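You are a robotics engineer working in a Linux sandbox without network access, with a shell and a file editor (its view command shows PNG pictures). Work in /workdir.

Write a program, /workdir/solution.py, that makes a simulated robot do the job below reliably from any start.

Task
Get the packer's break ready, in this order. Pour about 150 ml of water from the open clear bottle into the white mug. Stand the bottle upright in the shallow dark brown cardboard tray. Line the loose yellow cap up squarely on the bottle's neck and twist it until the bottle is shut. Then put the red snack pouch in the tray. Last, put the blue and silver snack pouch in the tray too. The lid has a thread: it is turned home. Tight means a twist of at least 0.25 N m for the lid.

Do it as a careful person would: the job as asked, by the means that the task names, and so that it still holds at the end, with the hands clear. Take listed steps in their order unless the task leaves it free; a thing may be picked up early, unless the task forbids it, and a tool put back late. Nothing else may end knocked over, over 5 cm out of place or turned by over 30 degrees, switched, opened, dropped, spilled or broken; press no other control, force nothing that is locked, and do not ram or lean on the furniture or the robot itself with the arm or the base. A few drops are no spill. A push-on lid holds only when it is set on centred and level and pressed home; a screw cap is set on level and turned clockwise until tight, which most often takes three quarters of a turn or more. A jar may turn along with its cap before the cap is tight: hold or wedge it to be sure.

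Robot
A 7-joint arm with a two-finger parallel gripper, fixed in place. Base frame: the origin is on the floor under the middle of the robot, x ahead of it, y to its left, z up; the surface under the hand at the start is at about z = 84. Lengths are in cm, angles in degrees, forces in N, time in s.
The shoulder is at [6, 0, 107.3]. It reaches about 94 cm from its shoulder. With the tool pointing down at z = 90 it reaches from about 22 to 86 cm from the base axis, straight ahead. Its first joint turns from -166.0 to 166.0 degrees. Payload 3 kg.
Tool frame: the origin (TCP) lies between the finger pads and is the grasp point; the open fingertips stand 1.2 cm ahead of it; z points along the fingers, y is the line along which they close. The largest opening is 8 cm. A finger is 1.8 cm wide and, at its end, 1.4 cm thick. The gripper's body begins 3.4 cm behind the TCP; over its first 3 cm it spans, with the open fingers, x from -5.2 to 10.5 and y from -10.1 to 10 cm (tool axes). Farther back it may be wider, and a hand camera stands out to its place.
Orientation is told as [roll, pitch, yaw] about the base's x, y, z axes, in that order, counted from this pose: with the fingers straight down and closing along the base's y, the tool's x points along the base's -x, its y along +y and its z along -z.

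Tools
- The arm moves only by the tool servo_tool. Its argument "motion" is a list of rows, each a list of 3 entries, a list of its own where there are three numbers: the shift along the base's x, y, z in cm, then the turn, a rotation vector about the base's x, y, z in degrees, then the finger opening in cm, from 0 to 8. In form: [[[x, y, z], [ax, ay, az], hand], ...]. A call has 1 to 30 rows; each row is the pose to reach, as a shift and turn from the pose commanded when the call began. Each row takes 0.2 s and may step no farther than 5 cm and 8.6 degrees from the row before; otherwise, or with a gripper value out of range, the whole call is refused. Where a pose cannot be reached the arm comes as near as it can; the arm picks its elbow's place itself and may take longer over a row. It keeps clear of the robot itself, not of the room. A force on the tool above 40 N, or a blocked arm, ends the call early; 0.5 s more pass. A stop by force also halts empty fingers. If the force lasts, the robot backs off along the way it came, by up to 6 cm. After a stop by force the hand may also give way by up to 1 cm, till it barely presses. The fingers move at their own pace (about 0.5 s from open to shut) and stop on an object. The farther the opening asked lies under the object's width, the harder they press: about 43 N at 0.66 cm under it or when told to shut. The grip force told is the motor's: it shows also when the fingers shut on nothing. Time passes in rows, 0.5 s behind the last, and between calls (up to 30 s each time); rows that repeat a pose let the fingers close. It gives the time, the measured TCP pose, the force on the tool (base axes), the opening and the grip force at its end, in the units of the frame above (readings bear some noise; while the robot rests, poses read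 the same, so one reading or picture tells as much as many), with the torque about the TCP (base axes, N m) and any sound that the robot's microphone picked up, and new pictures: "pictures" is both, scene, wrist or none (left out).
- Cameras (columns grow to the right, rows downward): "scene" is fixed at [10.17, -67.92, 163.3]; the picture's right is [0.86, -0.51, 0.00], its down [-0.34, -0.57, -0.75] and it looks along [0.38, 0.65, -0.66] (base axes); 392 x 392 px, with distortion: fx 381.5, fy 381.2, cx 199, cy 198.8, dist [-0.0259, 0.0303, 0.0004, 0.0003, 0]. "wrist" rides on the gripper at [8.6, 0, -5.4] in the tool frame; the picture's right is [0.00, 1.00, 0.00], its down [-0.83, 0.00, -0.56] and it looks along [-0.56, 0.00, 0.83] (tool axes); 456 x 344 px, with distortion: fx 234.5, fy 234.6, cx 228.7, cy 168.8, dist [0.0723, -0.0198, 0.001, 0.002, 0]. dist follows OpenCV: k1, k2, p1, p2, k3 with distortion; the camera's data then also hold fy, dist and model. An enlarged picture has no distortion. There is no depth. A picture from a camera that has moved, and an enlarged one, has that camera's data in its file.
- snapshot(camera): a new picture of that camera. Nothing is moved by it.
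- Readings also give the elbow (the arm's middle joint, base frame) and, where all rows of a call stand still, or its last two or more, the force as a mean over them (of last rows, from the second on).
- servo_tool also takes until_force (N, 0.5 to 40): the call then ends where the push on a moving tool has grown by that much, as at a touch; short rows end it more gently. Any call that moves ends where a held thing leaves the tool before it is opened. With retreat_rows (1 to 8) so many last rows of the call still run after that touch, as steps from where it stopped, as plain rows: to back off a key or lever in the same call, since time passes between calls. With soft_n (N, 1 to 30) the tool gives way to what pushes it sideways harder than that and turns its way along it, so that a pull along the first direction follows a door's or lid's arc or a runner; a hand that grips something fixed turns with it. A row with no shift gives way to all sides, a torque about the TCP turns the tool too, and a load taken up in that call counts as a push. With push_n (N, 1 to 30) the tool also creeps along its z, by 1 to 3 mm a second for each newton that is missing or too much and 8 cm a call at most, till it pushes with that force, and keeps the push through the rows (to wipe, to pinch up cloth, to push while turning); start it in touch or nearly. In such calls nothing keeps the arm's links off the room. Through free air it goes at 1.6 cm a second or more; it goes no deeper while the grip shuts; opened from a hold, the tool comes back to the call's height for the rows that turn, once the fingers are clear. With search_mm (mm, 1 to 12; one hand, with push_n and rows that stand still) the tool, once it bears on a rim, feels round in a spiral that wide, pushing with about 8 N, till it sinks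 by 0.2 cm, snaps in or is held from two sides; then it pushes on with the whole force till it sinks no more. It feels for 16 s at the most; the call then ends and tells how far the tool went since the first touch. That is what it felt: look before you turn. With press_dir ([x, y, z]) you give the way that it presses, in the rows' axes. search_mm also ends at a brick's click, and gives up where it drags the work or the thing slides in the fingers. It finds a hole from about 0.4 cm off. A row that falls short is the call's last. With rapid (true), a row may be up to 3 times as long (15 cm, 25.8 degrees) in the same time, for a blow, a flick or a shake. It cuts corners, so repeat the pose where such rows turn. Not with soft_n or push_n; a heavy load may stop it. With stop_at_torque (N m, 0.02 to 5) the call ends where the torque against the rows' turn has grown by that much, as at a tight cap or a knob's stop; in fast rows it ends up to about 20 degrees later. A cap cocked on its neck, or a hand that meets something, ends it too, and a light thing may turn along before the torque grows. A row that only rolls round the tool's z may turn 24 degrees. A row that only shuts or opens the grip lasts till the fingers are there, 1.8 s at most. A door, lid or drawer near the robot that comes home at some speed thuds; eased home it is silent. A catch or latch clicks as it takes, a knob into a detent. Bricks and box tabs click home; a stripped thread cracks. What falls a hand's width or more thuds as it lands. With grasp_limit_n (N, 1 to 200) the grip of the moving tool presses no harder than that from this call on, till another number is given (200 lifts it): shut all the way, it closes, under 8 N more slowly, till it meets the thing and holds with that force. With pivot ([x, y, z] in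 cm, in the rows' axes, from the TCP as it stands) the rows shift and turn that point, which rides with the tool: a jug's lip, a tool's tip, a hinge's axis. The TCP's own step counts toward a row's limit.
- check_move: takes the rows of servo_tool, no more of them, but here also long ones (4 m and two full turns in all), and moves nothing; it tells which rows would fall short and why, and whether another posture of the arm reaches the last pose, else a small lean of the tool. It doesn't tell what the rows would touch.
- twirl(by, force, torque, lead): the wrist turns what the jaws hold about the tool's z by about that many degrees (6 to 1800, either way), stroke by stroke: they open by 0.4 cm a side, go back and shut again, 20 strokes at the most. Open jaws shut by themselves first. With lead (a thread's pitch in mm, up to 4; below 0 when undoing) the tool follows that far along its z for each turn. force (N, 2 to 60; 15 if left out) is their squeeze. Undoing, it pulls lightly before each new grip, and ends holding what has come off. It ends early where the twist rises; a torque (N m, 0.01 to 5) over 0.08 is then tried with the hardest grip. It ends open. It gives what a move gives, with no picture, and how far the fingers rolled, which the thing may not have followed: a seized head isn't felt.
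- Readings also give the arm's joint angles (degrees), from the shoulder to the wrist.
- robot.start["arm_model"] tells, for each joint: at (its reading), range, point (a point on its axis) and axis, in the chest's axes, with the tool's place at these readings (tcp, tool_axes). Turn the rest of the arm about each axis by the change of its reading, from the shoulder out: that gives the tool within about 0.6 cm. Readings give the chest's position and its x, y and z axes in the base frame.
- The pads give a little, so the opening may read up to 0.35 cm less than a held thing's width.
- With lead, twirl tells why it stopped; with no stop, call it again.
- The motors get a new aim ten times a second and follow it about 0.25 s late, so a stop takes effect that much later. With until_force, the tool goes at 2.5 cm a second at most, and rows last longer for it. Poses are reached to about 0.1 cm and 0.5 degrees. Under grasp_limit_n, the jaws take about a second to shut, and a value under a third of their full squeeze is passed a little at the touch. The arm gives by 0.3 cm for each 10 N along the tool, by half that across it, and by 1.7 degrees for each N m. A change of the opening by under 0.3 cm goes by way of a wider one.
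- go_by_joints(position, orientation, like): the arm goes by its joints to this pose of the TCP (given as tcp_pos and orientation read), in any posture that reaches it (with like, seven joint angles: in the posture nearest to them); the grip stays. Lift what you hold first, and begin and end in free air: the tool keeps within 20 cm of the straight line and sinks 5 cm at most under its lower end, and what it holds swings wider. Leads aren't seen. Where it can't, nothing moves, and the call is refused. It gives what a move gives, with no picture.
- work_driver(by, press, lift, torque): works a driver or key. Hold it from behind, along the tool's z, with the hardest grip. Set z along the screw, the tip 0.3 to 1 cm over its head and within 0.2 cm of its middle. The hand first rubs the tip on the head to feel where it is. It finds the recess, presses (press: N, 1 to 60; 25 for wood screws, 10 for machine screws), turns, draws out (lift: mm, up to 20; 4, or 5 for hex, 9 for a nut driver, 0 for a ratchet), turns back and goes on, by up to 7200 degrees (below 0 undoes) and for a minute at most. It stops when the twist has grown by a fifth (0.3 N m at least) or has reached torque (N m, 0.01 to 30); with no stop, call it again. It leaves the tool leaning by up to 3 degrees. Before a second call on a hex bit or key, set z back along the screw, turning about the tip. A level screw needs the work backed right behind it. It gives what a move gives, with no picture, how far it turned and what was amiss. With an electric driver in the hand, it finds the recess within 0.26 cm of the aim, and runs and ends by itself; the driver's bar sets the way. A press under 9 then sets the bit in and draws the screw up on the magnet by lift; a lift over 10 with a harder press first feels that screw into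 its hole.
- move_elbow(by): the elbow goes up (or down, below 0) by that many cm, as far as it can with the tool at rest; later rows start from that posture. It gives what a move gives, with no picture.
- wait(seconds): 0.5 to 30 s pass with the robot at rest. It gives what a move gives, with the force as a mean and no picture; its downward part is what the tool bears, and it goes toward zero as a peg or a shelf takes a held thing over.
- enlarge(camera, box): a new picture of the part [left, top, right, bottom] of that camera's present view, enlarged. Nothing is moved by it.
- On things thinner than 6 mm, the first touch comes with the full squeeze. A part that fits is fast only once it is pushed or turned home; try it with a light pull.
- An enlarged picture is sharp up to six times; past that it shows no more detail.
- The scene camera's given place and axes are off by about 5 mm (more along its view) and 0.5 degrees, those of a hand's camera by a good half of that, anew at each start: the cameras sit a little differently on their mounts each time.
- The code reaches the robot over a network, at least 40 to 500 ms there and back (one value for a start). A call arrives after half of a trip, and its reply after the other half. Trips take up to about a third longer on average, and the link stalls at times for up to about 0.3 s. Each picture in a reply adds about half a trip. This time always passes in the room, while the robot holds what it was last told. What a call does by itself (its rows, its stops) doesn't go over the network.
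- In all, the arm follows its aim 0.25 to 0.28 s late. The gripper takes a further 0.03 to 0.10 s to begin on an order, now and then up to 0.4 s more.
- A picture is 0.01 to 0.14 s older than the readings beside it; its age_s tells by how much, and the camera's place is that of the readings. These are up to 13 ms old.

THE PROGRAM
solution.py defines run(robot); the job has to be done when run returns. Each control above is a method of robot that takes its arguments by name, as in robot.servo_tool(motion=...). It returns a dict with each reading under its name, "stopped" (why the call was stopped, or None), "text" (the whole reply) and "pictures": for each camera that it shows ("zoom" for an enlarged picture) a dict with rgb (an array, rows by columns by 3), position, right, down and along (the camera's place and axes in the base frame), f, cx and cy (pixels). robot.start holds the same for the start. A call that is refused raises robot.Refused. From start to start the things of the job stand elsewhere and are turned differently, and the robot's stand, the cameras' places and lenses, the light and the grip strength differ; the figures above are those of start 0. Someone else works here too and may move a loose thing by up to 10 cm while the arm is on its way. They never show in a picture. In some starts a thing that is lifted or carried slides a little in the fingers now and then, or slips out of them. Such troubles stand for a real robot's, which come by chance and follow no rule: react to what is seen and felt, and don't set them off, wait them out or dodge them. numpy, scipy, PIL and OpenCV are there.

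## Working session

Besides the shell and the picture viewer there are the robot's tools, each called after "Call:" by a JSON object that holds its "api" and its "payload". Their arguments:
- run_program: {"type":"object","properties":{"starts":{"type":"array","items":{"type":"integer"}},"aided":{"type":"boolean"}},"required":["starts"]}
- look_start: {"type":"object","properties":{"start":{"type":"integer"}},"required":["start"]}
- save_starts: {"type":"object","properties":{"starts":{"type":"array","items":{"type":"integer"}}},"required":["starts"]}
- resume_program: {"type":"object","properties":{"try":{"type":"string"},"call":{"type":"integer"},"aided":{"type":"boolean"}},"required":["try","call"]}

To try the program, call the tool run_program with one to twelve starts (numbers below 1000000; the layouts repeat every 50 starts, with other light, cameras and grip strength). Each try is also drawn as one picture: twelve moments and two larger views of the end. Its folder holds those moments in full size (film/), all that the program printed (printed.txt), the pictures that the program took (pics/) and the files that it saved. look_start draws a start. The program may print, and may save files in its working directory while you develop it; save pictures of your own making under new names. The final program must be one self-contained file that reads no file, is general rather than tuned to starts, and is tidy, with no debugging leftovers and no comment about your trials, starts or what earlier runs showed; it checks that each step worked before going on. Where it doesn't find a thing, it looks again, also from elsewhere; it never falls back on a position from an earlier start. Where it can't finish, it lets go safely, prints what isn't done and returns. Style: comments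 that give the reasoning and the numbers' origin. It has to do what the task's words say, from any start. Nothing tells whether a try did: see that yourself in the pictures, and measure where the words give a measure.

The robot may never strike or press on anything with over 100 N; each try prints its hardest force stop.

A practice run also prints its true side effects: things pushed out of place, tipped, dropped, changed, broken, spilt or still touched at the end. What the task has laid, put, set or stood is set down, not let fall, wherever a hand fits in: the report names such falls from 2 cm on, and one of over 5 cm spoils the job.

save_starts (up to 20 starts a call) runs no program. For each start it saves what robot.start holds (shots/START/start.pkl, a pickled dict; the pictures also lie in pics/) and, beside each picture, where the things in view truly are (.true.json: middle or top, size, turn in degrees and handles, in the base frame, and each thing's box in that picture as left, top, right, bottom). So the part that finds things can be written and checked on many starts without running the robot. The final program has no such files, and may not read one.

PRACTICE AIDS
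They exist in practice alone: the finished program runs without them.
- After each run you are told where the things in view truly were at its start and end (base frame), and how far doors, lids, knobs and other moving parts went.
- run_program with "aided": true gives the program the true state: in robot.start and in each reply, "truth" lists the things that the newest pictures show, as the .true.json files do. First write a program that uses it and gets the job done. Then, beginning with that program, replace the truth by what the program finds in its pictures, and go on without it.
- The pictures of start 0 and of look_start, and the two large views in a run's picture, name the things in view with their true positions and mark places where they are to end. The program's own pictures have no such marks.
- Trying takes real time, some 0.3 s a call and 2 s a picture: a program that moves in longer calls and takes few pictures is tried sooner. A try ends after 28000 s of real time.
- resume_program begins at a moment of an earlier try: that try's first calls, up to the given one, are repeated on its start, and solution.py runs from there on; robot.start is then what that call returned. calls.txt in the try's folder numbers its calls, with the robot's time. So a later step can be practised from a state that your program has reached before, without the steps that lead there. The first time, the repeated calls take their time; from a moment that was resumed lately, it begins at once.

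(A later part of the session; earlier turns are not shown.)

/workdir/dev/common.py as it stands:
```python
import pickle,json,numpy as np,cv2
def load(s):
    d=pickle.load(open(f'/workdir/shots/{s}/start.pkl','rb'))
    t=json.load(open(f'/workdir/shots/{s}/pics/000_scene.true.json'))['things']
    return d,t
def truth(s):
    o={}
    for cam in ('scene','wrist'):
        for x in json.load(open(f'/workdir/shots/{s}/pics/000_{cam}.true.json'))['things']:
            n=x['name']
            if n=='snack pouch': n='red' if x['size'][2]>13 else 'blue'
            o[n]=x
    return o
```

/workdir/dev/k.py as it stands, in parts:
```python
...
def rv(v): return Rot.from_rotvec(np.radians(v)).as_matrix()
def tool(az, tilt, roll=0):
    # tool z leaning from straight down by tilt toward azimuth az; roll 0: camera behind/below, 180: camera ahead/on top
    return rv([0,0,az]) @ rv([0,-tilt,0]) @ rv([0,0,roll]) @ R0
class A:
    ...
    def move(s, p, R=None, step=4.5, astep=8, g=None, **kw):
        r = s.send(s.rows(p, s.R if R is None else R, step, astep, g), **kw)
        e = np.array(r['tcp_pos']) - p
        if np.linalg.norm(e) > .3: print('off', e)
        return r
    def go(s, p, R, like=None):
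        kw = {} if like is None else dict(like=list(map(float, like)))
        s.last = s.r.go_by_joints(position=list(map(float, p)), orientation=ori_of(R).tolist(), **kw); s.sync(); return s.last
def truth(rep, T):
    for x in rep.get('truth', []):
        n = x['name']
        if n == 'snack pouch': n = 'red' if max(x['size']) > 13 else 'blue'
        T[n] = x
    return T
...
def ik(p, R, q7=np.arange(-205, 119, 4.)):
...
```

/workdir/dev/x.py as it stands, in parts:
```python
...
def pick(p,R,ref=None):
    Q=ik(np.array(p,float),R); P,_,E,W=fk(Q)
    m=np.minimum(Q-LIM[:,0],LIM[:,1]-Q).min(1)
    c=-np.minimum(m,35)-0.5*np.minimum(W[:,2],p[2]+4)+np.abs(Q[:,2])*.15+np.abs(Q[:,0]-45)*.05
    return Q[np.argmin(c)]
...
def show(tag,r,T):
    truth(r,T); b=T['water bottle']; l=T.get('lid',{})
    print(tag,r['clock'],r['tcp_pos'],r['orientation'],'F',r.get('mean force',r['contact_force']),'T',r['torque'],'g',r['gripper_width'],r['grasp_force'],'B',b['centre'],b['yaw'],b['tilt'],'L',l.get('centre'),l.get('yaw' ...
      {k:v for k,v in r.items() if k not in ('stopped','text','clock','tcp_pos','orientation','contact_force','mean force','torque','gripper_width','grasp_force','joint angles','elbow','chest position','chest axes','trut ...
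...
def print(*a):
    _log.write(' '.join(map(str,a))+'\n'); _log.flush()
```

```bash
cd /workdir
cat dev/k.py dev/x.py > solution.py; cat >> solution.py <<'E'
def run(robot):
    a = A(robot); T = truth(robot.start, {})
    tau = 0 if robot.start['contact_force']==[0.7, 0.6, -0.8] else 35
    b = np.array(T['water bottle']['centre'])
    az=-5; R = tool(az,90,180); d=R[:,2]; H=12.5
    g = np.array([b[0],b[1],84+H])-0.1*d
    p0 = g-9*d+[0,0,20]; r=a.go(p0,R,pick(p0,R)); a.p,a.R=p0,R
    r=a.move(g-9*d,R); truth(r,T); print(b,T['water bottle']['centre']); g[:2]=T['water bottle']['centre'][:2]
    r=a.move(g,R,step=1.5); r=a.move(g,R,g=0); show('grip',r,T)
    r=a.move(g+[0,0,8],R,step=2,grasp_limit_n=20)
    t=T['card tray']; y=np.radians(t['yaw']); e1=-np.array([np.cos(y),np.sin(y),0]); e2=np.array([-np.sin(y),np.cos(y),0]); u=(e1+e2)/2**.5
    R=tool(0,90,180); d=R[:,2]; s=np.array([*t['centre'][:2],84.4+H])+5.9*e1+2.4*e2
    r=a.move(s-1.4*u+[0,0,8],R,step=3)
    r=a.move(s-1.4*u+[0,0,1],step=2); r=a.move(a.p-[0,0,1.6],step=.2,until_force=3); show('down',r,T); z=r['tcp_pos'][2]
    r=a.move(a.p+[0,0,.3]); s[2]=z+.3; r=a.move(s+.4*u,step=.3); show('corner',r,T); print(T['card tray'])
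    r=a.move(a.p-[0,0,1],step=.1,until_force=3); show('down',r,T)
    r=a.move(a.p,g=8); r=a.move(a.p-7*d+[0,0,2],step=2); r=a.move(a.p+[0,0,20]); show('free',r,T)
    R=tool(45,tau); p=np.array([28,40,120]); r=a.go(p,R,pick(p,R)); a.p,a.R=p,R
    r=robot.snapshot(camera='wrist'); truth(r,T)
    if 'lid' not in T: r=a.move(p,tool(45,0),pictures='wrist'); truth(r,T)
    l=np.array(T['lid']['centre']); print(l)
    hz=1.4 if tau==0 else 1.6
    g=np.array([l[0],l[1],84+hz])
    r=a.move(g+[0,0,5],R)
    r=a.move(g+[0,0,.5],R,step=1); r=a.move(g-[0,0,.6],step=.1,until_force=3); show('table',r,T)
    r=a.move(a.p+[0,0,.15]); r=a.move(a.p,g=0); show('cap',r,T); z0=r['tcp_pos'][2]
    r=a.move(a.p+[0,0,28],pictures='wrist'); show('lift',r,T)
    off=np.array(T['lid']['centre'])-r['tcp_pos']; off[2]=0
    b=np.array(T['water bottle']['centre']); n=np.array([b[0],b[1],105.7+z0-84])-off
    r=a.move(n+[0,0,5])
    r=a.move(n+[0,0,1],step=1); r=a.move(a.p+n+[0,0,.6]-r['tcp_pos'],pictures='wrist'); show('hover',r,T)
    r=a.move(a.p-[0,0,2],step=.1,until_force=4); show('touch',r,T)
    C=np.array([*T['water bottle']['centre'][:2],r['tcp_pos'][2]]); arm=np.array(r['tcp_pos'])-C
    def pose(ang,dz=0,side=0): return C+rv([0,0,ang])@arm+[0,0,dz]+side, rv([0,0,ang])@R
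    def rel(r): truth(r,T); return ' rel %d'%((T['water bottle']['yaw']-T['lid']['yaw'])%360)
    print(rel(r))
    A0=0
    for k in range(8):
        r=a.move(*pose(A0),g=0); r=a.move(*pose(A0),g=4.4); A0=45; r=a.move(*pose(A0)); r=a.move(*pose(A0),g=0)
        r=a.move(*pose(A0,-.45)); show('press',r,T)
        r=a.move(*pose(-45,-.55),astep=5,stop_at_torque=.1); show('turn'+rel(r),r,T); C[2]=r['tcp_pos'][2]
        A0=np.degrees(Rot.from_matrix(a.R@R.T).as_rotvec())[2]
        if r['stopped']: break
    C[2]-=.3
    r=a.move(a.p,g=4.4); A0=45; r=a.move(*pose(A0)); r=a.move(*pose(A0),g=0)
    w=rv([0,0,-25])@u
    r=a.move(*pose(A0,-.7),step=.2); show('press',r,T)
    for side in (0,.2,.4,.6,.8,1.0):
        r=a.move(*pose(A0,-.7,side*w),step=.1); show(' side %s'%side,r,T); A0-=15
        r=a.move(*pose(A0,-.7,side*w),astep=2,stop_at_torque=.5); show('turn'+rel(r),r,T)
    print(T['card tray'],w)
    r=a.move(*pose(A0,-.1),step=.2); show('back'+rel(r),r,T);r=a.move(a.p,g=5); show('open'+rel(r),r,T)
E
```

```text
(no output)
```

Call:
{"api": "run_program", "payload": {"starts": [10,60,110,160], "aided": true}}

```text
start 10: the program ran to its end; ended at 181 s after 92 calls; force stops 0; side effects: none; picture: runs/010_start10/film.png
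truly, at the start (base frame, cm): water bottle middle [40.1, 40.1, 94.6], turned 167.0 degrees; mug middle [57.4, 26.1, 88.7], turned 27.0 degrees; card tray inside top [62.2, 50.0, 84.4], turned 76.0 degrees; snack pouch middle [51.0, 62.6, 91.1], turned 42.0 degrees; card tray middle [62.2, 50.0, 86.7], turned 76.0 degrees; snack pouch middle [64.9, 5.9, 89.5], turned -127.0 degrees; small carton front flap middle [75.1, 13.6, 99.5], turned to 104.0 degrees (shut 0.0, open 110.0); small carton left flap middle [73.4, 24.9, 99.0], turned to 108.0 degrees (shut 0.0, open 110.0)
truly, at the end (base frame, cm): water bottle middle [58.2, 45.1, 95.0], turned -25.0 degrees; mug middle [57.4, 26.1, 88.7], turned 27.0 degrees; card tray inside top [62.1, 50.0, 84.4], turned 76.0 degrees; snack pouch middle [51.0, 62.6, 91.1], turned 42.0 degrees; card tray middle [62.1, 50.0, 86.7], turned 76.0 degrees; snack pouch middle [64.9, 5.9, 89.5], turned -127.0 degrees; lid middle [58.2, 45.1, 105.4], turned -134.0 degrees; small carton left flap middle [73.4, 24.9, 99.0], turned to 108.0 degrees (shut 0.0, open 110.0); small carton back flap middle [84.6, 23.1, 99.5], turned to 102.0 degrees (shut 0.0, open 110.0); small carton front flap middle [75.1, 13.6, 99.5], turned to 104.0 degrees (shut 0.0, open 110.0); small carton middle [79.9, 18.4, 90.2], turned -45.0 degrees; small carton right flap middle [86.1, 12.2, 99.1], turned to 98.0 degrees (shut 0.0, open 110.0)
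truly, parts that move: small carton front flap turns from 0 (shut) to 110 (open) degrees: 104 at the start, 104 to 104 on the way, 104 at the end; small carton left flap turns from 0 (shut) to 110 (open) degrees: 108 at the start, 108 to 108 on the way, 108 at the end; small carton back flap turns from 0 (shut) to 110 (open) degrees: 102 at the start, 102 to 102 on the way, 102 at the end; small carton right flap turns from 0 (shut) to 110 (open) degrees: 98 at the start, 98 to 98 on the way, 98 at the end; ctrl key slides from 0 (shut) to 3 (open) mm: -0 at the start, -0 to -0 on the way, -0 at the end

start 60: the program ran to its end; ended at 197 s after 92 calls; force stops 0; side effects: none; picture: runs/010_start60/film.png
truly, at the start (base frame, cm): water bottle middle [40.1, 40.1, 94.6], turned 167.0 degrees; mug middle [57.4, 26.1, 88.7], turned 27.0 degrees; card tray inside top [62.2, 50.0, 84.4], turned 76.0 degrees; snack pouch middle [51.0, 62.6, 91.1], turned 42.0 degrees; card tray middle [62.2, 50.0, 86.7], turned 76.0 degrees; snack pouch middle [64.9, 5.9, 89.5], turned -127.0 degrees; lid middle [22.6, 43.8, 84.6], turned -45.0 degrees; ochre carton right flap middle [29.6, 92.3, 110.3], turned to 217.2 degrees (shut 0.0, open 150.0); ochre carton front flap middle [-9.2, 89.3, 110.4], turned to 218.2 degrees (shut 0.0, open 150.0); large carton right flap middle [28.3, 94.2, 113.9], turned to 214.3 degrees (shut 0.0, open 150.0)
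truly, at the end (base frame, cm): water bottle middle [57.9, 44.2, 95.0], turned 168.0 degrees; mug middle [57.4, 26.1, 88.7], turned 27.0 degrees; card tray inside top [62.1, 49.7, 84.4], turned 73.0 degrees; snack pouch middle [51.0, 62.6, 91.1], turned 42.0 degrees; card tray middle [62.1, 49.7, 86.7], turned 73.0 degrees; snack pouch middle [64.9, 5.9, 89.5], turned -127.0 degrees; lid middle [60.7, 56.4, 85.0], turned 160.0 degrees; small carton left flap middle [73.4, 24.9, 99.0], turned to 108.0 degrees (shut 0.0, open 110.0); small carton back flap middle [84.6, 23.1, 99.5], turned to 102.0 degrees (shut 0.0, open 110.0); small carton front flap middle [75.1, 13.6, 99.5], turned to 104.0 degrees (shut 0.0, open 110.0); small carton middle [79.9, 18.4, 90.2], turned -45.0 degrees; small carton right flap middle [86.1, 12.2, 99.1], turned to 98.0 degrees (shut 0.0, open 110.0); ctrl key middle [96.9, 47.1, 85.7], slid to -0.0 (shut 0.0, open 0.3)
truly, parts that move: ochre carton right flap turns from 0 (shut) to 150 (open) degrees: 217.2 at the start, 217.2 to 217.2 on the way, 217.2 at the end; ochre carton front flap turns from 0 (shut) to 150 (open) degrees: 218.2 at the start, 218.2 to 218.2 on the way, 218.2 at the end; large carton right flap turns from 0 (shut) to 150 (open) degrees: 214.3 at the start, 214.3 to 214.3 on the way, 214.3 at the end; small carton left flap turns from 0 (shut) to 110 (open) degrees: 108 at the start, 108 to 108 on the way, 108 at the end; small carton front flap turns from 0 (shut) to 110 (open) degrees: 104 at the start, 104 to 104 on the way, 104 at the end; small carton back flap turns from 0 (shut) to 110 (open) degrees: 102 at the start, 102 to 102 on the way, 102 at the end; ctrl key slides from 0 (shut) to 3 (open)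 mm: -0 at the start, -0 to -0 on the way, -0 at the end; small carton right flap turns from 0 (shut) to 110 (open) degrees: 98 at the start, 98 to 98 on the way, 98 at the end

start 110: the program ran to its end; ended at 170 s after 92 calls; force stops 0; side effects: none; picture: runs/010_start110/film.png
truly, at the start (base frame, cm): water bottle middle [40.1, 40.1, 94.6], turned 167.0 degrees; mug middle [57.4, 26.1, 88.7], turned 27.0 degrees; card tray inside top [62.2, 50.0, 84.4], turned 76.0 degrees; snack pouch middle [51.0, 62.6, 91.1], turned 42.0 degrees; card tray middle [62.2, 50.0, 86.7], turned 76.0 degrees; snack pouch middle [64.9, 5.9, 89.5], turned -127.0 degrees
truly, at the end (base frame, cm): water bottle middle [57.8, 44.4, 95.0], turned -23.0 degrees; mug middle [57.4, 26.1, 88.7], turned 27.0 degrees; card tray inside top [62.1, 50.0, 84.4], turned 76.0 degrees; snack pouch middle [51.0, 62.6, 91.1], turned 42.0 degrees; card tray middle [62.1, 50.0, 86.7], turned 76.0 degrees; snack pouch middle [64.9, 5.9, 89.5], turned -127.0 degrees; lid middle [57.8, 44.4, 105.4], turned -133.0 degrees; small carton left flap middle [73.4, 24.9, 99.0], turned to 108.0 degrees (shut 0.0, open 110.0); small carton back flap middle [84.6, 23.1, 99.5], turned to 102.0 degrees (shut 0.0, open 110.0); small carton front flap middle [75.1, 13.6, 99.5], turned to 104.0 degrees (shut 0.0, open 110.0); small carton middle [79.9, 18.4, 90.2], turned -45.0 degrees; small carton right flap middle [86.1, 12.2, 99.1], turned to 98.0 degrees (shut 0.0, open 110.0); ctrl key middle [96.9, 47.1, 85.7], slid to -0.0 (shut 0.0, open 0.3)
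truly, parts that move: small carton left flap turns from 0 (shut) to 110 (open) degrees: 108 at the start, 108 to 108 on the way, 108 at the end; small carton front flap turns from 0 (shut) to 110 (open) degrees: 104 at the start, 104 to 104 on the way, 104 at the end; small carton back flap turns from 0 (shut) to 110 (open) degrees: 102 at the start, 102 to 102 on the way, 102 at the end; ctrl key slides from 0 (shut) to 3 (open) mm: -0 at the start, -0 to -0 on the way, -0 at the end; small carton right flap turns from 0 (shut) to 110 (open) degrees: 98 at the start, 98 to 98 on the way, 98 at the end; shift key slides from 0 (shut) to 3 (open) mm: -0 at the start, -0 to -0 on the way, -0 at the end; alt key slides from 0 (shut) to 3 (open) mm: -0 at the start, -0 to -0 on the way, -0 at the end; caps key slides from 0 (shut) to 3 (open) mm: -0 at the start, -0 to -0 on the way, -0 at the end

start 160: the program ran to its end; ended at 194 s after 92 calls; force stops 0; side effects: none; picture: runs/010_start160/film.png
truly, at the start (base frame, cm): water bottle middle [40.1, 40.1, 94.6], turned 167.0 degrees; mug middle [57.4, 26.1, 88.7], turned 27.0 degrees; card tray inside top [62.2, 50.0, 84.4], turned 76.0 degrees; snack pouch middle [51.0, 62.6, 91.1], turned 42.0 degrees; card tray middle [62.2, 50.0, 86.7], turned 76.0 degrees; snack pouch middle [64.9, 5.9, 89.5], turned -127.0 degrees; small carton front flap middle [75.1, 13.6, 99.5], turned to 104.0 degrees (shut 0.0, open 110.0); small carton left flap middle [73.4, 24.9, 99.0], turned to 108.0 degrees (shut 0.0, open 110.0)
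truly, at the end (base frame, cm): water bottle middle [57.8, 44.4, 95.0], turned -23.0 degrees; mug middle [57.4, 26.1, 88.7], turned 27.0 degrees; card tray inside top [62.1, 50.0, 84.4], turned 76.0 degrees; snack pouch middle [51.0, 62.6, 91.1], turned 42.0 degrees; card tray middle [62.1, 50.0, 86.7], turned 76.0 degrees; lid middle [57.8, 44.4, 105.4], turned -131.0 degrees; small carton left flap middle [73.4, 24.9, 99.0], turned to 108.0 degrees (shut 0.0, open 110.0); small carton back flap middle [84.6, 23.1, 99.5], turned to 102.0 degrees (shut 0.0, open 110.0); small carton front flap middle [75.1, 13.6, 99.5], turned to 104.0 degrees (shut 0.0, open 110.0); small carton middle [79.9, 18.4, 90.2], turned -45.0 degrees; small carton right flap middle [86.1, 12.2, 99.1], turned to 98.0 degrees (shut 0.0, open 110.0); ctrl key middle [96.9, 47.1, 85.7], slid to -0.0 (shut 0.0, open 0.3)
truly, parts that move: small carton front flap turns from 0 (shut) to 110 (open) degrees: 104 at the start, 104 to 104 on the way, 104 at the end; small carton left flap turns from 0 (shut) to 110 (open) degrees: 108 at the start, 108 to 108 on the way, 108 at the end; small carton back flap turns from 0 (shut) to 110 (open) degrees: 102 at the start, 102 to 102 on the way, 102 at the end; ctrl key slides from 0 (shut) to 3 (open) mm: -0 at the start, -0 to -0 on the way, -0 at the end; small carton right flap turns from 0 (shut) to 110 (open) degrees: 98 at the start, 98 to 98 on the way, 98 at the end; shift key slides from 0 (shut) to 3 (open) mm: -0 at the start, -0 to -0 on the way, -0 at the end; alt key slides from 0 (shut) to 3 (open) mm: -0 at the start, -0 to -0 on the way, -0 at the end; caps key slides from 0 (shut) to 3 (open) mm: -0 at the start, -0 to -0 on the way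, -0 at the end
```

```bash
cd /workdir; stat -c '%z %n' runs/010*/solution.py runs/010*/film.png | cut -c12-19,36-; grep -h ^grip runs/010*/log.txt | cut -c1-150; for s in 10 60; do grep -v ^off runs/010_start$s/log.txt | grep -vE '^(table|cap|lift|hover|down|free|grip)' | sed 's/stopped in row/ST/; s/, /,/g' | cut -c1-190; done
```

```text
14:16:55 runs/010_start10/solution.py
14:16:56 runs/010_start110/solution.py
14:16:55 runs/010_start160/solution.py
14:16:53 runs/010_start60/solution.py
14:22:06 runs/010_start10/film.png
14:21:55 runs/010_start110/film.png
14:22:13 runs/010_start160/film.png
14:22:21 runs/010_start60/film.png
grip 7.8 [40.1, 40.09, 96.52] [127.2, 89.9, -57.9] F [0.25, 0.74, 0.19] T [-0.02, 0.03, -0.01] g 6.12 20.2 B [40.1, 40.1, 94.7] 167.0 0 L [22.6, 43.8,
grip 8.4 [40.06, 40.09, 96.56] [48.6, 89.8, -136.5] F [-0.31, 0.19, 0.27] T [0.01, 0.02, -0.02] g 6.0 32.2 B [40.1, 40.1, 94.6] 167.0 0 L [22.6, 43.8,
grip 8.8 [40.11, 40.13, 96.55] [-87.7, 89.8, 87.2] F [-0.31, -0.46, 0.17] T [-0.01, 0.01, -0.03] g 6.08 22.7 B [40.1, 40.1, 94.7] 167.0 0 L [22.6, 43.
grip 9.9 [40.06, 40.12, 96.6] [-89.1, 89.9, 86.0] F [0.09, -0.38, -0.03] T [0.02, -0.05, -0.01] g 6.03 26.8 B [40.1, 40.1, 94.7] 167.0 0 L [22.6, 43.8
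[40.1 40.1 94.6] [40.1,40.1,94.6]
corner 17.4 [58.16,44.61,97.23] [100.2,89.8,-79.8] F [0.8,1.0,-4.0] T [-0.01,-0.01,0.01] g 6.12 19.9 B [58.2,44.6,95.4] 172.0 0 L [22.6,43.8,84.6] -45.0 0  
{'name': 'card tray','centre': [62.2,50.0,86.7],'size': [20.0,13.0,5.5],'yaw': 76.0,'tilt': 0,'foot_top_z': [84.0,89.5]}
[22.6 43.8 84.6]
touch 46.6 [58.0,44.53,106.36] [-0.2,0.0,44.9] F [1.1,0.4,0.4] T [0.03,-0.01,0.0] g 3.12 19.7 B [58.1,44.6,95.0] 172.0 0 L [58.1,44.6,105.7] -45.0 0 ST 17: the force on the tool changed by a
 rel 217
press 52.6 [58.07,44.46,106.33] [0.0,-0.1,90.1] F [-0.5,0.0,6.4] T [0.0,0.07,0.02] g 3.11 20.4 B [58.1,44.6,95.0] 172.0 0 L [58.1,44.6,105.7] -45.0 0  
turn rel 305 57.2 [57.99,44.67,106.22] [0.8,-0.1,0.1] F [-0.4,0.2,5.6] T [0.2,-0.03,-0.03] g 3.11 19.9 B [58.1,44.6,95.0] 171.0 0 L [58.1,44.7,105.6] -134.0 0  
press 63.9 [58.09,44.49,106.22] [0.4,0.0,90.0] F [-0.5,-0.5,6.0] T [-0.04,0.07,0.01] g 3.1 19.8 B [58.1,44.6,95.0] 171.0 0 L [58.1,44.6,105.6] -135.0 0  
turn rel 35 68.2 [58.03,44.67,106.16] [0.6,-0.1,0.4] F [0.1,0.6,6.3] T [0.24,-0.03,0.02] g 3.1 20.0 B [58.1,44.7,95.0] 171.0 0 L [58.2,44.7,105.5] 136.0 0  
press 75.4 [58.09,44.46,106.15] [0.0,-0.2,90.3] F [0.0,0.8,5.3] T [0.0,0.07,0.0] g 3.06 19.7 B [58.1,44.6,95.0] 171.0 0 L [58.1,44.6,105.5] 136.0 0  
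turn rel 102 80.6 [58.07,44.58,106.05] [0.1,-0.3,0.4] F [1.6,-0.3,9.3] T [-0.12,0.07,0.06] g 3.06 20.0 B [58.2,44.6,95.0] 148.0 0 L [58.2,44.6,105.4] 46.0 0  
press 87.5 [58.1,44.49,106.08] [0.2,0.1,90.0] F [-0.3,-1.8,6.0] T [-0.05,0.13,0.01] g 3.09 20.4 B [58.1,44.6,95.0] 148.0 0 L [58.1,44.6,105.4] 46.0 0  
turn rel 104 94.3 [58.08,44.53,106.08] [0.0,-0.3,0.2] F [1.2,-1.4,9.9] T [-0.31,-0.12,0.06] g 3.09 20.0 B [58.2,44.5,95.0] 59.0 0 L [58.2,44.5,105.4] -45.0 0  
press 101.1 [58.15,44.5,106.09] [0.3,0.1,90.2] F [0.2,-0.8,6.9] T [-0.05,0.13,-0.02] g 3.09 20.3 B [58.2,44.5,95.0] 58.0 0 L [58.1,44.5,105.4] -45.0 0  
turn rel 103 108.3 [58.06,44.65,106.08] [0.5,-0.1,0.2] F [-0.5,0.9,9.1] T [0.1,-0.06,0.11] g 3.09 20.2 B [58.1,44.7,95.0] -31.0 0 L [58.1,44.7,105.4] -134.0 0  
press 115.0 [58.08,44.45,106.06] [-0.2,0.0,90.0] F [1.0,0.6,6.3] T [0.02,-0.04,0.0] g 3.08 20.4 B [58.1,44.6,95.0] -31.0 0 L [58.1,44.6,105.4] -134.0 0  
turn rel 103 122.6 [58.05,44.54,106.09] [-0.1,-0.1,0.1] F [-0.6,-2.4,8.6] T [-0.2,-0.02,0.03] g 3.09 19.8 B [58.1,44.5,95.0] -121.0 0 L [58.1,44.5,105.4] 136.0 0  
press 129.8 [58.09,44.46,106.11] [0.0,0.0,90.3] F [-1.6,-0.5,7.2] T [-0.08,0.11,0.01] g 3.09 20.4 B [58.1,44.6,95.0] -121.0 0 L [58.1,44.6,105.4] 136.0 0  
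turn rel 104 137.4 [58.04,44.63,106.11] [0.2,-0.4,0.4] F [-0.5,-0.8,9.5] T [-0.16,0.07,0.04] g 3.09 19.9 B [58.2,44.6,95.0] 151.0 0 L [58.2,44.6,105.4] 47.0 0  
press 144.0 [58.14,44.44,106.11] [-0.1,-0.1,90.2] F [-0.4,-0.7,7.2] T [-0.02,0.13,0.05] g 3.1 20.1 B [58.1,44.6,95.0] 150.0 0 L [58.1,44.6,105.4] 47.0 0  
turn rel 103 151.2 [58.06,44.56,106.13] [0.1,-0.5,0.3] F [1.7,0.9,9.5] T [-0.13,0.04,0.02] g 3.1 19.6 B [58.2,44.6,95.0] 61.0 0 L [58.2,44.6,105.4] -42.0 0  
press 158.6 [58.16,44.47,105.81] [0.1,-0.2,89.9] F [-0.9,-1.6,11.7] T [-0.04,0.03,-0.07] g 3.05 19.5 B [58.2,44.6,95.0] 61.0 0 L [58.2,44.7,105.4] -42.0 0  
 side 0 159.4 [58.16,44.48,105.81] [0.2,-0.3,89.9] F [-0.19,-1.27,11.24] T [0.01,0.15,-0.06] g 3.05 19.9 B [58.2,44.7,95.0] 61.0 0 L [58.2,44.7,105.4] -42.0 0  
turn rel 104 161.6 [58.07,44.58,105.84] [0.3,-0.2,75.3] F [-1.8,-0.7,11.2] T [0.2,0.1,0.07] g 3.05 20.2 B [58.1,44.7,95.0] 47.0 0 L [58.1,44.8,105.4] -57.0 0  
 side 0.2 162.6 [57.93,44.56,105.81] [0.1,-0.3,75.2] F [0.8,0.3,11.0] T [0.09,0.03,0.02] g 3.05 20.2 B [58.0,44.7,95.0] 47.0 0 L [58.0,44.7,105.4] -57.0 0  
turn rel 104 164.9 [57.82,44.57,105.82] [0.2,-0.4,60.2] F [-0.9,0.5,10.3] T [0.09,-0.06,0.0] g 3.05 20.1 B [57.9,44.7,95.0] 32.0 0 L [57.9,44.7,105.4] -72.0 0  
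 side 0.4 165.9 [57.74,44.59,105.8] [0.1,-0.5,60.1] F [2.1,0.3,10.4] T [0.09,0.0,-0.03] g 3.05 20.3 B [57.9,44.7,95.0] 32.0 0 L [57.8,44.7,105.4] -71.0 0  
turn rel 105 168.1 [57.67,44.48,105.79] [0.0,-0.4,45.3] F [0.2,-1.8,10.8] T [-0.08,-0.01,0.11] g 3.05 20.0 B [57.8,44.6,95.0] 19.0 0 L [57.8,44.6,105.4] -86.0 0  
 side 0.6 169.3 [57.61,44.45,105.8] [0.0,-0.5,45.1] F [3.1,-1.0,9.8] T [-0.02,-0.08,-0.01] g 3.05 20.3 B [57.8,44.6,95.0] 19.0 0 L [57.8,44.6,105.4] -87.0 0  
turn rel 106 171.5 [57.56,44.46,105.8] [-0.1,-0.4,30.4] F [1.7,-0.8,10.7] T [-0.04,-0.06,0.13] g 3.05 19.3 B [57.7,44.5,95.0] 4.0 0 L [57.7,44.5,105.4] -102.0 0  
 side 0.8 172.6 [57.37,44.46,105.82] [-0.2,-0.6,30.2] F [3.1,-0.6,11.1] T [-0.03,-0.23,0.03] g 3.05 19.0 B [57.6,44.5,95.0] 4.0 1 L [57.5,44.6,105.4] -102.0 0  
turn rel 110 174.8 [57.33,44.46,105.82] [0.1,-0.8,15.3] F [2.5,-0.6,10.5] T [-0.07,-0.14,0.18] g 3.05 19.8 B [57.7,44.5,95.1] -7.0 1 L [57.5,44.5,105.4] -117.0 1  
 side 1.0 175.8 [57.15,44.47,105.82] [0.0,-0.9,15.1] F [4.0,-0.1,10.0] T [-0.08,-0.23,0.12] g 3.05 19.5 B [57.6,44.5,95.1] -7.0 1 L [57.3,44.5,105.4] -117.0 1  
turn rel 110 178.0 [57.18,44.55,105.83] [0.4,-0.6,0.5] F [2.1,-0.5,10.2] T [-0.12,-0.15,0.08] g 3.09 19.4 B [57.6,44.5,95.1] -22.0 1 L [57.4,44.5,105.4] -132.0 1  
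{'name': 'card tray','centre': [62.1,50.0,86.7],'size': [20.0,13.0,5.5],'yaw': 76.0,'tilt': 0,'foot_top_z': [84.0,89.5]} [-0.99 -0.1   0.  ]
back rel 109 179.8 [57.97,44.63,105.81] [0.0,0.2,0.0] F [-1.6,-1.2,3.5] T [-0.09,0.18,-0.02] g 3.09 19.7 B [58.0,44.5,95.1] -23.0 1 L [58.2,44.6,105.4] -132.0 1  
open rel 109 180.8 [57.95,44.62,105.75] [0.1,-0.1,0.1] F [0.01,0.05,0.12] T [-0.01,0.0,0.0] g 4.97 0.0 B [58.2,45.1,95.0] -25.0 0 L [58.2,45.1,105.4] -134.0 0  
[40.1 40.1 94.6] [40.1,40.1,94.6]
corner 22.2 [58.15,44.44,97.37] [-127.1,89.8,52.9] F [-0.4,0.1,-3.6] T [-0.01,0.04,-0.06] g 5.99 15.3 B [58.3,44.4,95.3] 165.0 0 L [22.6,43.8,84.6] -45.0 0  
{'name': 'card tray','centre': [62.2,50.0,86.7],'size': [20.0,13.0,5.5],'yaw': 76.0,'tilt': 0,'foot_top_z': [84.0,89.5]}
[22.6 43.8 84.6]
touch 54.9 [58.49,44.42,107.28] [0.0,-35.1,45.0] F [-0.4,0.1,0.9] T [0.03,-0.01,-0.01] g 3.11 17.4 B [58.3,44.5,95.0] 165.0 0 L [58.6,44.5,106.3] -45.0 0 ST 10: the force on the tool changed
 rel 210
press 62.4 [58.44,44.43,107.05] [-0.3,-34.9,90.1] F [0.0,1.2,3.0] T [0.0,0.04,0.0] g 0.0 15.3 B [58.2,44.5,95.0] 165.0 0 L [60.4,56.6,85.0] 163.0 180  
turn rel 353 67.1 [58.4,44.32,106.93] [0.0,-35.3,0.0] F [1.8,-0.3,4.0] T [0.0,0.02,-0.06] g 0.0 15.1 B [58.1,44.4,94.9] 156.0 0 L [60.4,56.6,85.0] 163.0 180  
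press 75.9 [58.38,44.57,106.91] [-0.3,-35.2,90.1] F [-0.6,-0.3,8.0] T [-0.01,0.03,0.0] g 2.55 17.0 B [58.3,44.4,95.0] 156.0 1 L [60.4,56.6,85.0] 163.0 180  
turn rel 273 80.6 [58.37,44.42,106.75] [0.1,-35.2,0.0] F [0.4,-0.6,5.0] T [-0.02,-0.08,0.02] g 2.41 16.2 B [58.2,44.4,95.0] 76.0 0 L [60.4,56.6,85.0] 163.0 180  
press 90.9 [58.51,44.62,106.7] [-0.2,-35.0,90.0] F [-1.1,0.7,6.1] T [-0.03,0.08,-0.01] g 2.43 16.2 B [58.4,44.4,95.1] 75.0 1 L [60.4,56.6,85.0] 163.0 180  
turn rel 184 95.7 [58.3,44.39,106.71] [0.2,-35.0,-0.2] F [0.1,0.2,9.2] T [0.02,-0.06,-0.04] g 2.44 16.8 B [58.0,44.4,95.0] -14.0 0 L [60.4,56.6,85.0] 162.0 180  
press 104.4 [58.42,44.56,106.76] [0.2,-34.9,89.9] F [-0.9,-0.5,8.0] T [0.02,0.09,-0.01] g 2.42 16.1 B [58.3,44.4,95.1] -14.0 1 L [60.4,56.6,85.0] 162.0 180  
turn rel 95 109.0 [58.29,44.35,106.69] [0.4,-35.2,-0.2] F [-0.8,-0.8,9.6] T [-0.2,-0.01,0.01] g 2.43 16.4 B [58.1,44.3,95.0] -103.0 0 L [60.5,56.6,85.0] 162.0 180  
press 118.0 [58.52,44.59,106.63] [0.0,-35.0,90.1] F [-0.3,0.7,6.7] T [0.02,0.06,0.03] g 2.42 16.4 B [58.3,44.4,95.1] -103.0 1 L [60.5,56.6,85.0] 162.0 180  
turn rel 5 122.6 [58.3,44.32,106.53] [0.2,-35.2,0.0] F [-0.3,0.5,7.1] T [0.08,-0.01,0.01] g 2.42 15.8 B [58.1,44.3,95.0] 167.0 0 L [60.5,56.6,85.0] 162.0 180  
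press 131.4 [58.41,44.48,106.45] [0.2,-35.1,90.1] F [-0.6,0.2,6.6] T [-0.01,0.09,0.01] g 2.51 15.6 B [58.3,44.3,95.1] 166.0 1 L [60.5,56.6,85.0] 162.0 180  
turn rel 274 136.0 [58.28,44.37,106.37] [0.5,-35.2,-0.2] F [-0.7,0.3,7.0] T [0.14,0.0,0.05] g 2.43 16.8 B [58.0,44.4,95.0] 76.0 0 L [60.5,56.6,85.0] 162.0 180  
press 144.9 [58.31,44.55,106.25] [0.1,-35.0,89.9] F [-0.9,-0.1,6.3] T [-0.01,0.08,-0.02] g 2.43 15.8 B [58.2,44.4,95.1] 75.0 1 L [60.5,56.6,85.0] 162.0 180  
turn rel 184 149.5 [58.28,44.28,106.18] [0.2,-35.2,0.0] F [0.4,-1.6,7.0] T [-0.07,0.09,0.04] g 2.43 16.0 B [58.1,44.3,95.0] -14.0 0 L [60.5,56.6,85.0] 162.0 180  
press 158.3 [58.34,44.55,106.21] [-0.1,-35.1,90.0] F [-0.9,0.0,7.7] T [-0.02,0.11,-0.01] g 2.45 16.3 B [58.2,44.3,95.0] -15.0 1 L [60.5,56.6,85.0] 162.0 180  
turn rel 94 163.0 [58.34,44.27,106.11] [0.1,-35.1,0.2] F [-0.1,0.9,8.2] T [0.06,0.0,0.03] g 2.45 15.9 B [58.2,44.3,95.0] -104.0 0 L [60.5,56.6,85.0] 162.0 180  
press 171.9 [58.57,44.58,105.91] [0.1,-35.1,89.8] F [-2.8,-0.1,12.5] T [0.04,0.26,0.03] g 2.52 17.9 B [58.4,44.3,95.0] -105.0 1 L [60.6,56.6,85.0] 162.0 180  
 side 0 173.0 [58.55,44.58,105.9] [0.0,-35.1,89.9] F [-2.32,-0.1,12.95] T [0.04,0.24,0.01] g 2.53 18.0 B [58.4,44.3,95.0] -105.0 1 L [60.6,56.6,85.0] 162.0 180  
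turn rel 79 175.4 [58.62,44.54,105.86] [-0.3,-35.1,75.4] F [0.2,0.0,13.5] T [0.03,0.11,0.04] g 2.51 17.6 B [58.6,44.3,95.0] -119.0 0 L [60.6,56.6,85.0] 162.0 180  
 side 0.2 176.6 [58.43,44.42,105.85] [-0.6,-35.2,75.5] F [1.1,-0.3,11.9] T [0.06,0.06,-0.02] g 2.49 17.0 B [58.5,44.3,95.0] -119.0 1 L [60.6,56.5,85.0] 162.0 180  
turn rel 64 179.1 [58.39,44.39,105.83] [-0.4,-35.4,60.3] F [1.8,0.6,12.4] T [0.02,-0.03,0.06] g 2.44 16.1 B [58.4,44.2,95.0] -134.0 1 L [60.6,56.5,85.0] 162.0 180  
 side 0.4 180.3 [58.24,44.45,105.83] [-0.7,-35.3,60.4] F [1.4,-0.2,11.8] T [-0.08,-0.06,0.0] g 2.44 16.0 B [58.3,44.2,95.0] -134.0 1 L [60.6,56.5,85.0] 162.0 180  
turn rel 51 182.8 [58.21,44.32,105.79] [-0.1,-35.6,45.3] F [2.0,-0.4,10.9] T [-0.13,-0.01,0.04] g 2.44 16.0 B [58.2,44.2,95.0] -148.0 1 L [60.6,56.5,85.0] 161.0 180  
 side 0.6 184.2 [58.04,44.36,105.8] [-0.4,-35.4,45.4] F [0.8,-1.7,10.3] T [-0.1,-0.08,0.0] g 2.44 16.9 B [58.1,44.2,95.0] -148.0 1 L [60.6,56.5,85.0] 161.0 180  
turn rel 37 186.7 [57.95,44.31,105.79] [-0.1,-35.6,30.1] F [2.4,-0.8,9.3] T [-0.02,-0.11,0.07] g 2.47 16.5 B [58.0,44.2,95.0] -162.0 1 L [60.6,56.5,85.0] 161.0 180  
 side 0.8 187.9 [57.73,44.28,105.77] [-0.1,-35.7,30.2] F [1.6,0.2,10.6] T [-0.04,-0.09,0.07] g 2.47 16.3 B [57.8,44.2,95.1] -162.0 2 L [60.5,56.5,85.0] 161.0 180  
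turn rel 23 190.3 [57.59,44.2,105.75] [0.1,-35.5,15.1] F [1.1,-0.2,11.0] T [-0.04,0.03,0.08] g 2.47 16.8 B [57.7,44.2,95.1] -177.0 2 L [60.6,56.4,85.0] 160.0 180  
 side 1.0 191.6 [57.57,44.22,105.75] [0.1,-35.5,14.9] F [1.2,0.0,11.4] T [-0.02,0.0,0.01] g 2.47 16.3 B [57.7,44.2,95.1] -177.0 2 L [60.6,56.4,85.0] 160.0 180  
turn rel 9 194.0 [57.5,44.21,105.72] [0.4,-35.0,0.1] F [1.7,0.3,9.9] T [-0.1,-0.04,0.08] g 2.48 16.5 B [57.6,44.2,95.1] 169.0 2 L [60.7,56.4,85.0] 160.0 180  
{'name': 'card tray','centre': [62.1,49.7,86.7],'size': [20.0,13.0,5.5],'yaw': 73.0,'tilt': 0,'foot_top_z': [84.0,89.5]} [-0.99 -0.1   0.  ]
back rel 8 196.1 [58.33,44.32,105.74] [-0.1,-34.6,0.2] F [-0.3,-0.1,1.8] T [-0.11,0.04,0.02] g 2.48 15.9 B [58.0,44.2,95.1] 168.0 1 L [60.7,56.4,85.0] 160.0 180  
open rel 8 197.3 [58.31,44.3,105.73] [0.0,-34.7,0.2] F [-0.1,0.25,0.29] T [0.01,0.02,0.01] g 4.96 0.1 B [57.9,44.2,95.0] 168.0 0 L [60.7,56.4,85.0] 160.0 180  
```

```bash
cd /workdir; cp solution.py dev/exp_wedge.py
cd dev; python3 -c "
from common import *
from k import *
hs={}
rows=[]
for s in range(40):
    d,_=load(s);t=truth(s);c=d['pictures']['scene'];P=c['position']+c['along']*(90-c['position'][2])/c['along'][2]
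    a0=np.degrees(np.arctan2(P[1],P[0]-6))
    az=[np.degrees(np.arctan2(t[n]['centre'][1],t[n]['centre'][0]-6))-a0 for n in ['water bottle','mug','card tray','lid','red','blue'] if n in t]
    rows.append((a0,np.hypot(P[0]-6,P[1]),min(az),max(az)))
    for n,x in t.items():
        if 'pivot' in x: hs[n]=(x['pivot'][2],x['handles'][0][2])
rows=np.array(rows);print(rows.min(0),rows.max(0));print(hs)
def ray(s,u,v):
    c=load(s)[0]['pictures']['scene'];return c['position'],c['along']+c['right']*(u-c['cx'])/c['f']+c['down']*(v-c['cy'])/c['f']
for s,u,v in [(7,864-784,553-392),(9,1714-1568,556-392),(16,566-392,1378-1176),(2,1106-784,158),(10,2,995-784)]:
    o,d=ray(s,u,v);print(s,o+d*(74-o[2])/d[2])
print(np.array([load(s)[0]['pictures']['scene']['position'] for s in range(40)]).round().tolist())
"
cd ..; cat dev/k.py dev/x.py > solution.py; cat >> solution.py <<'E'
def run(robot):
    a = A(robot); T = truth(robot.start, {})
    c=robot.start['pictures']['scene'];P=c['position']+c['along']*(90-c['position'][2])/c['along'][2]
    a0=np.degrees(np.arctan2(P[1],P[0]-6))
    pics=[c,robot.start['pictures']['wrist']]
    a.move(a.p+[0,0,135-a.p[2]])
    for da,r,tilt,roll in [(-40,42,-15,0),(0,42,-15,0),(40,42,-15,0),(32,70,34,180),(0,70,34,180),(-32,70,34,180)]:
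        p=np.array([6,0,137])+rv([0,0,a0+da])@[r,0,0]; R=tool(a0+da,tilt,roll)
        Q=ik(p,R,np.array([-roll+.01])); Q=Q[np.argsort(np.abs(Q[:,2])+np.abs(Q[:,4]))]
        r=a.go(p,R,Q[0]); print(r['clock'],Q[0],r['joint angles'])
        r=robot.snapshot(camera='wrist'); truth(r,T); pics.append(r['pictures']['wrist'])
    r=robot.snapshot(camera='scene'); truth(r,T); pics.append(r['pictures']['scene'])
    pickle.dump((pics,T),open('survey.pkl','wb'))
E
```

```text
Traceback (most recent call last):
  File "<string>", line 7, in <module>
    d,_=load(s);t=truth(s);c=d['pictures']['scene'];P=c['position']+c['along']*(90-c['position'][2])/c['along'][2]
                  ~~~~~^^^
TypeError: truth() missing 1 required positional argument: 'T'
```

```bash
cd /workdir/dev; python3 -c "
from k import *
from common import *
hs={}
rows=[]
for s in range(40):
    d,_=load(s);t=truth(s);c=d['pictures']['scene'];P=c['position']+c['along']*(90-c['position'][2])/c['along'][2]
    a0=np.degrees(np.arctan2(P[1],P[0]-6))
    az=[np.degrees(np.arctan2(t[n]['centre'][1],t[n]['centre'][0]-6))-a0 for n in ['water bottle','mug','card tray','lid','red','blue'] if n in t]
    rows.append((a0,np.hypot(P[0]-6,P[1]),min(az),max(az)))
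    for n,x in t.items():
        if 'pivot' in x: hs[n]=(x['pivot'][2],x['handles'][0][2])
rows=np.array(rows);print(rows.min(0),rows.max(0));print(hs)
def ray(s,u,v):
    c=load(s)[0]['pictures']['scene'];return c['position'],c['along']+c['right']*(u-c['cx'])/c['f']+c['down']*(v-c['cy'])/c['f']
for s,u,v in [(7,864-784,553-392),(9,1714-1568,556-392),(16,566-392,1378-1176),(2,1106-784,158),(10,2,995-784)]:
    o,d=ray(s,u,v);print(s,o+d*(74-o[2])/d[2])
print(*[tuple(load(s)[0]['pictures']['scene']['position'].round().astype(int).tolist()) for s in range(40)])
"
```

```text
[-22.96651076  33.98035077 -70.18562701  -6.44975408] [97.99791178 67.7681125  17.34282248 57.63220056]
{'small carton front flap': (96.5, 101.3), 'ochre carton right flap': (115.5, 105.9), 'small carton left flap': (96.1, 100.8), 'small carton back flap': (96.5, 101.3), 'small carton right flap': (96.1, 100.9), 'large carton right flap': (118.2, 110.2), 'tall carton right flap': (121.5, 114.7), 'wide carton right flap': (111.0, 97.8), 'huge carton right flap': (107.0, 89.1)}
7 [-11.10481388  15.98752213  74.        ]
9 [-9.72369955 18.18574812 74.        ]
16 [-18.06324803  15.15021271  74.        ]
2 [-16.18825744  17.69315097  74.        ]
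10 [-14.17979488  17.0672796   74.        ]
(10, -68, 163) (12, 106, 154) (68, 82, 173) (23, -67, 158) (-46, 66, 188) (-22, 45, 157) (-3, 82, 150) (110, -12, 155) (11, 63, 178) (123, 31, 161) (80, -28, 159) (68, -29, 175) (4, 70, 174) (-62, 53, 143) (-44, 54, 191) (87, -5, 175) (135, 80, 173) (38, 100, 155) (77, -8, 165) (68, -17, 163) (106, 3, 160) (104, -20, 152) (76, 42, 168) (40, -65, 164) (97, -50, 176) (85, 2, 178) (-45, 94, 170) (51, -50, 155) (73, -21, 161) (68, -39, 149) (63, -32, 159) (25, 82, 169) (66, 62, 180) (-26, 85, 173) (104, -5, 179) (52, -26, 154) (-36, 96, 137) (-4, 67, 173) (-56, 105, 223) (1, 64, 175)
```

```bash
cd /workdir
python3 - <<'E'
s=open('solution.py').read()
s=s.replace("[(-40,42,-15,0),(0,42,-15,0),(40,42,-15,0),","[(-42,42,-15,0),(0,42,-15,0),(42,42,-15,0),")
s=s.replace("        p=np.array([6,0,137])","""        if roll and da>0:
            az=[np.degrees(np.arctan2(T[n]['centre'][1],T[n]['centre'][0]-6)) for n in ['water bottle','mug','card tray','lid','red','blue'] if n in T]; a0=(min(az)+max(az))/2
        p=np.array([6,0,137])""")
open('solution.py','w').write(s)
E
```

```text
(no output)
```

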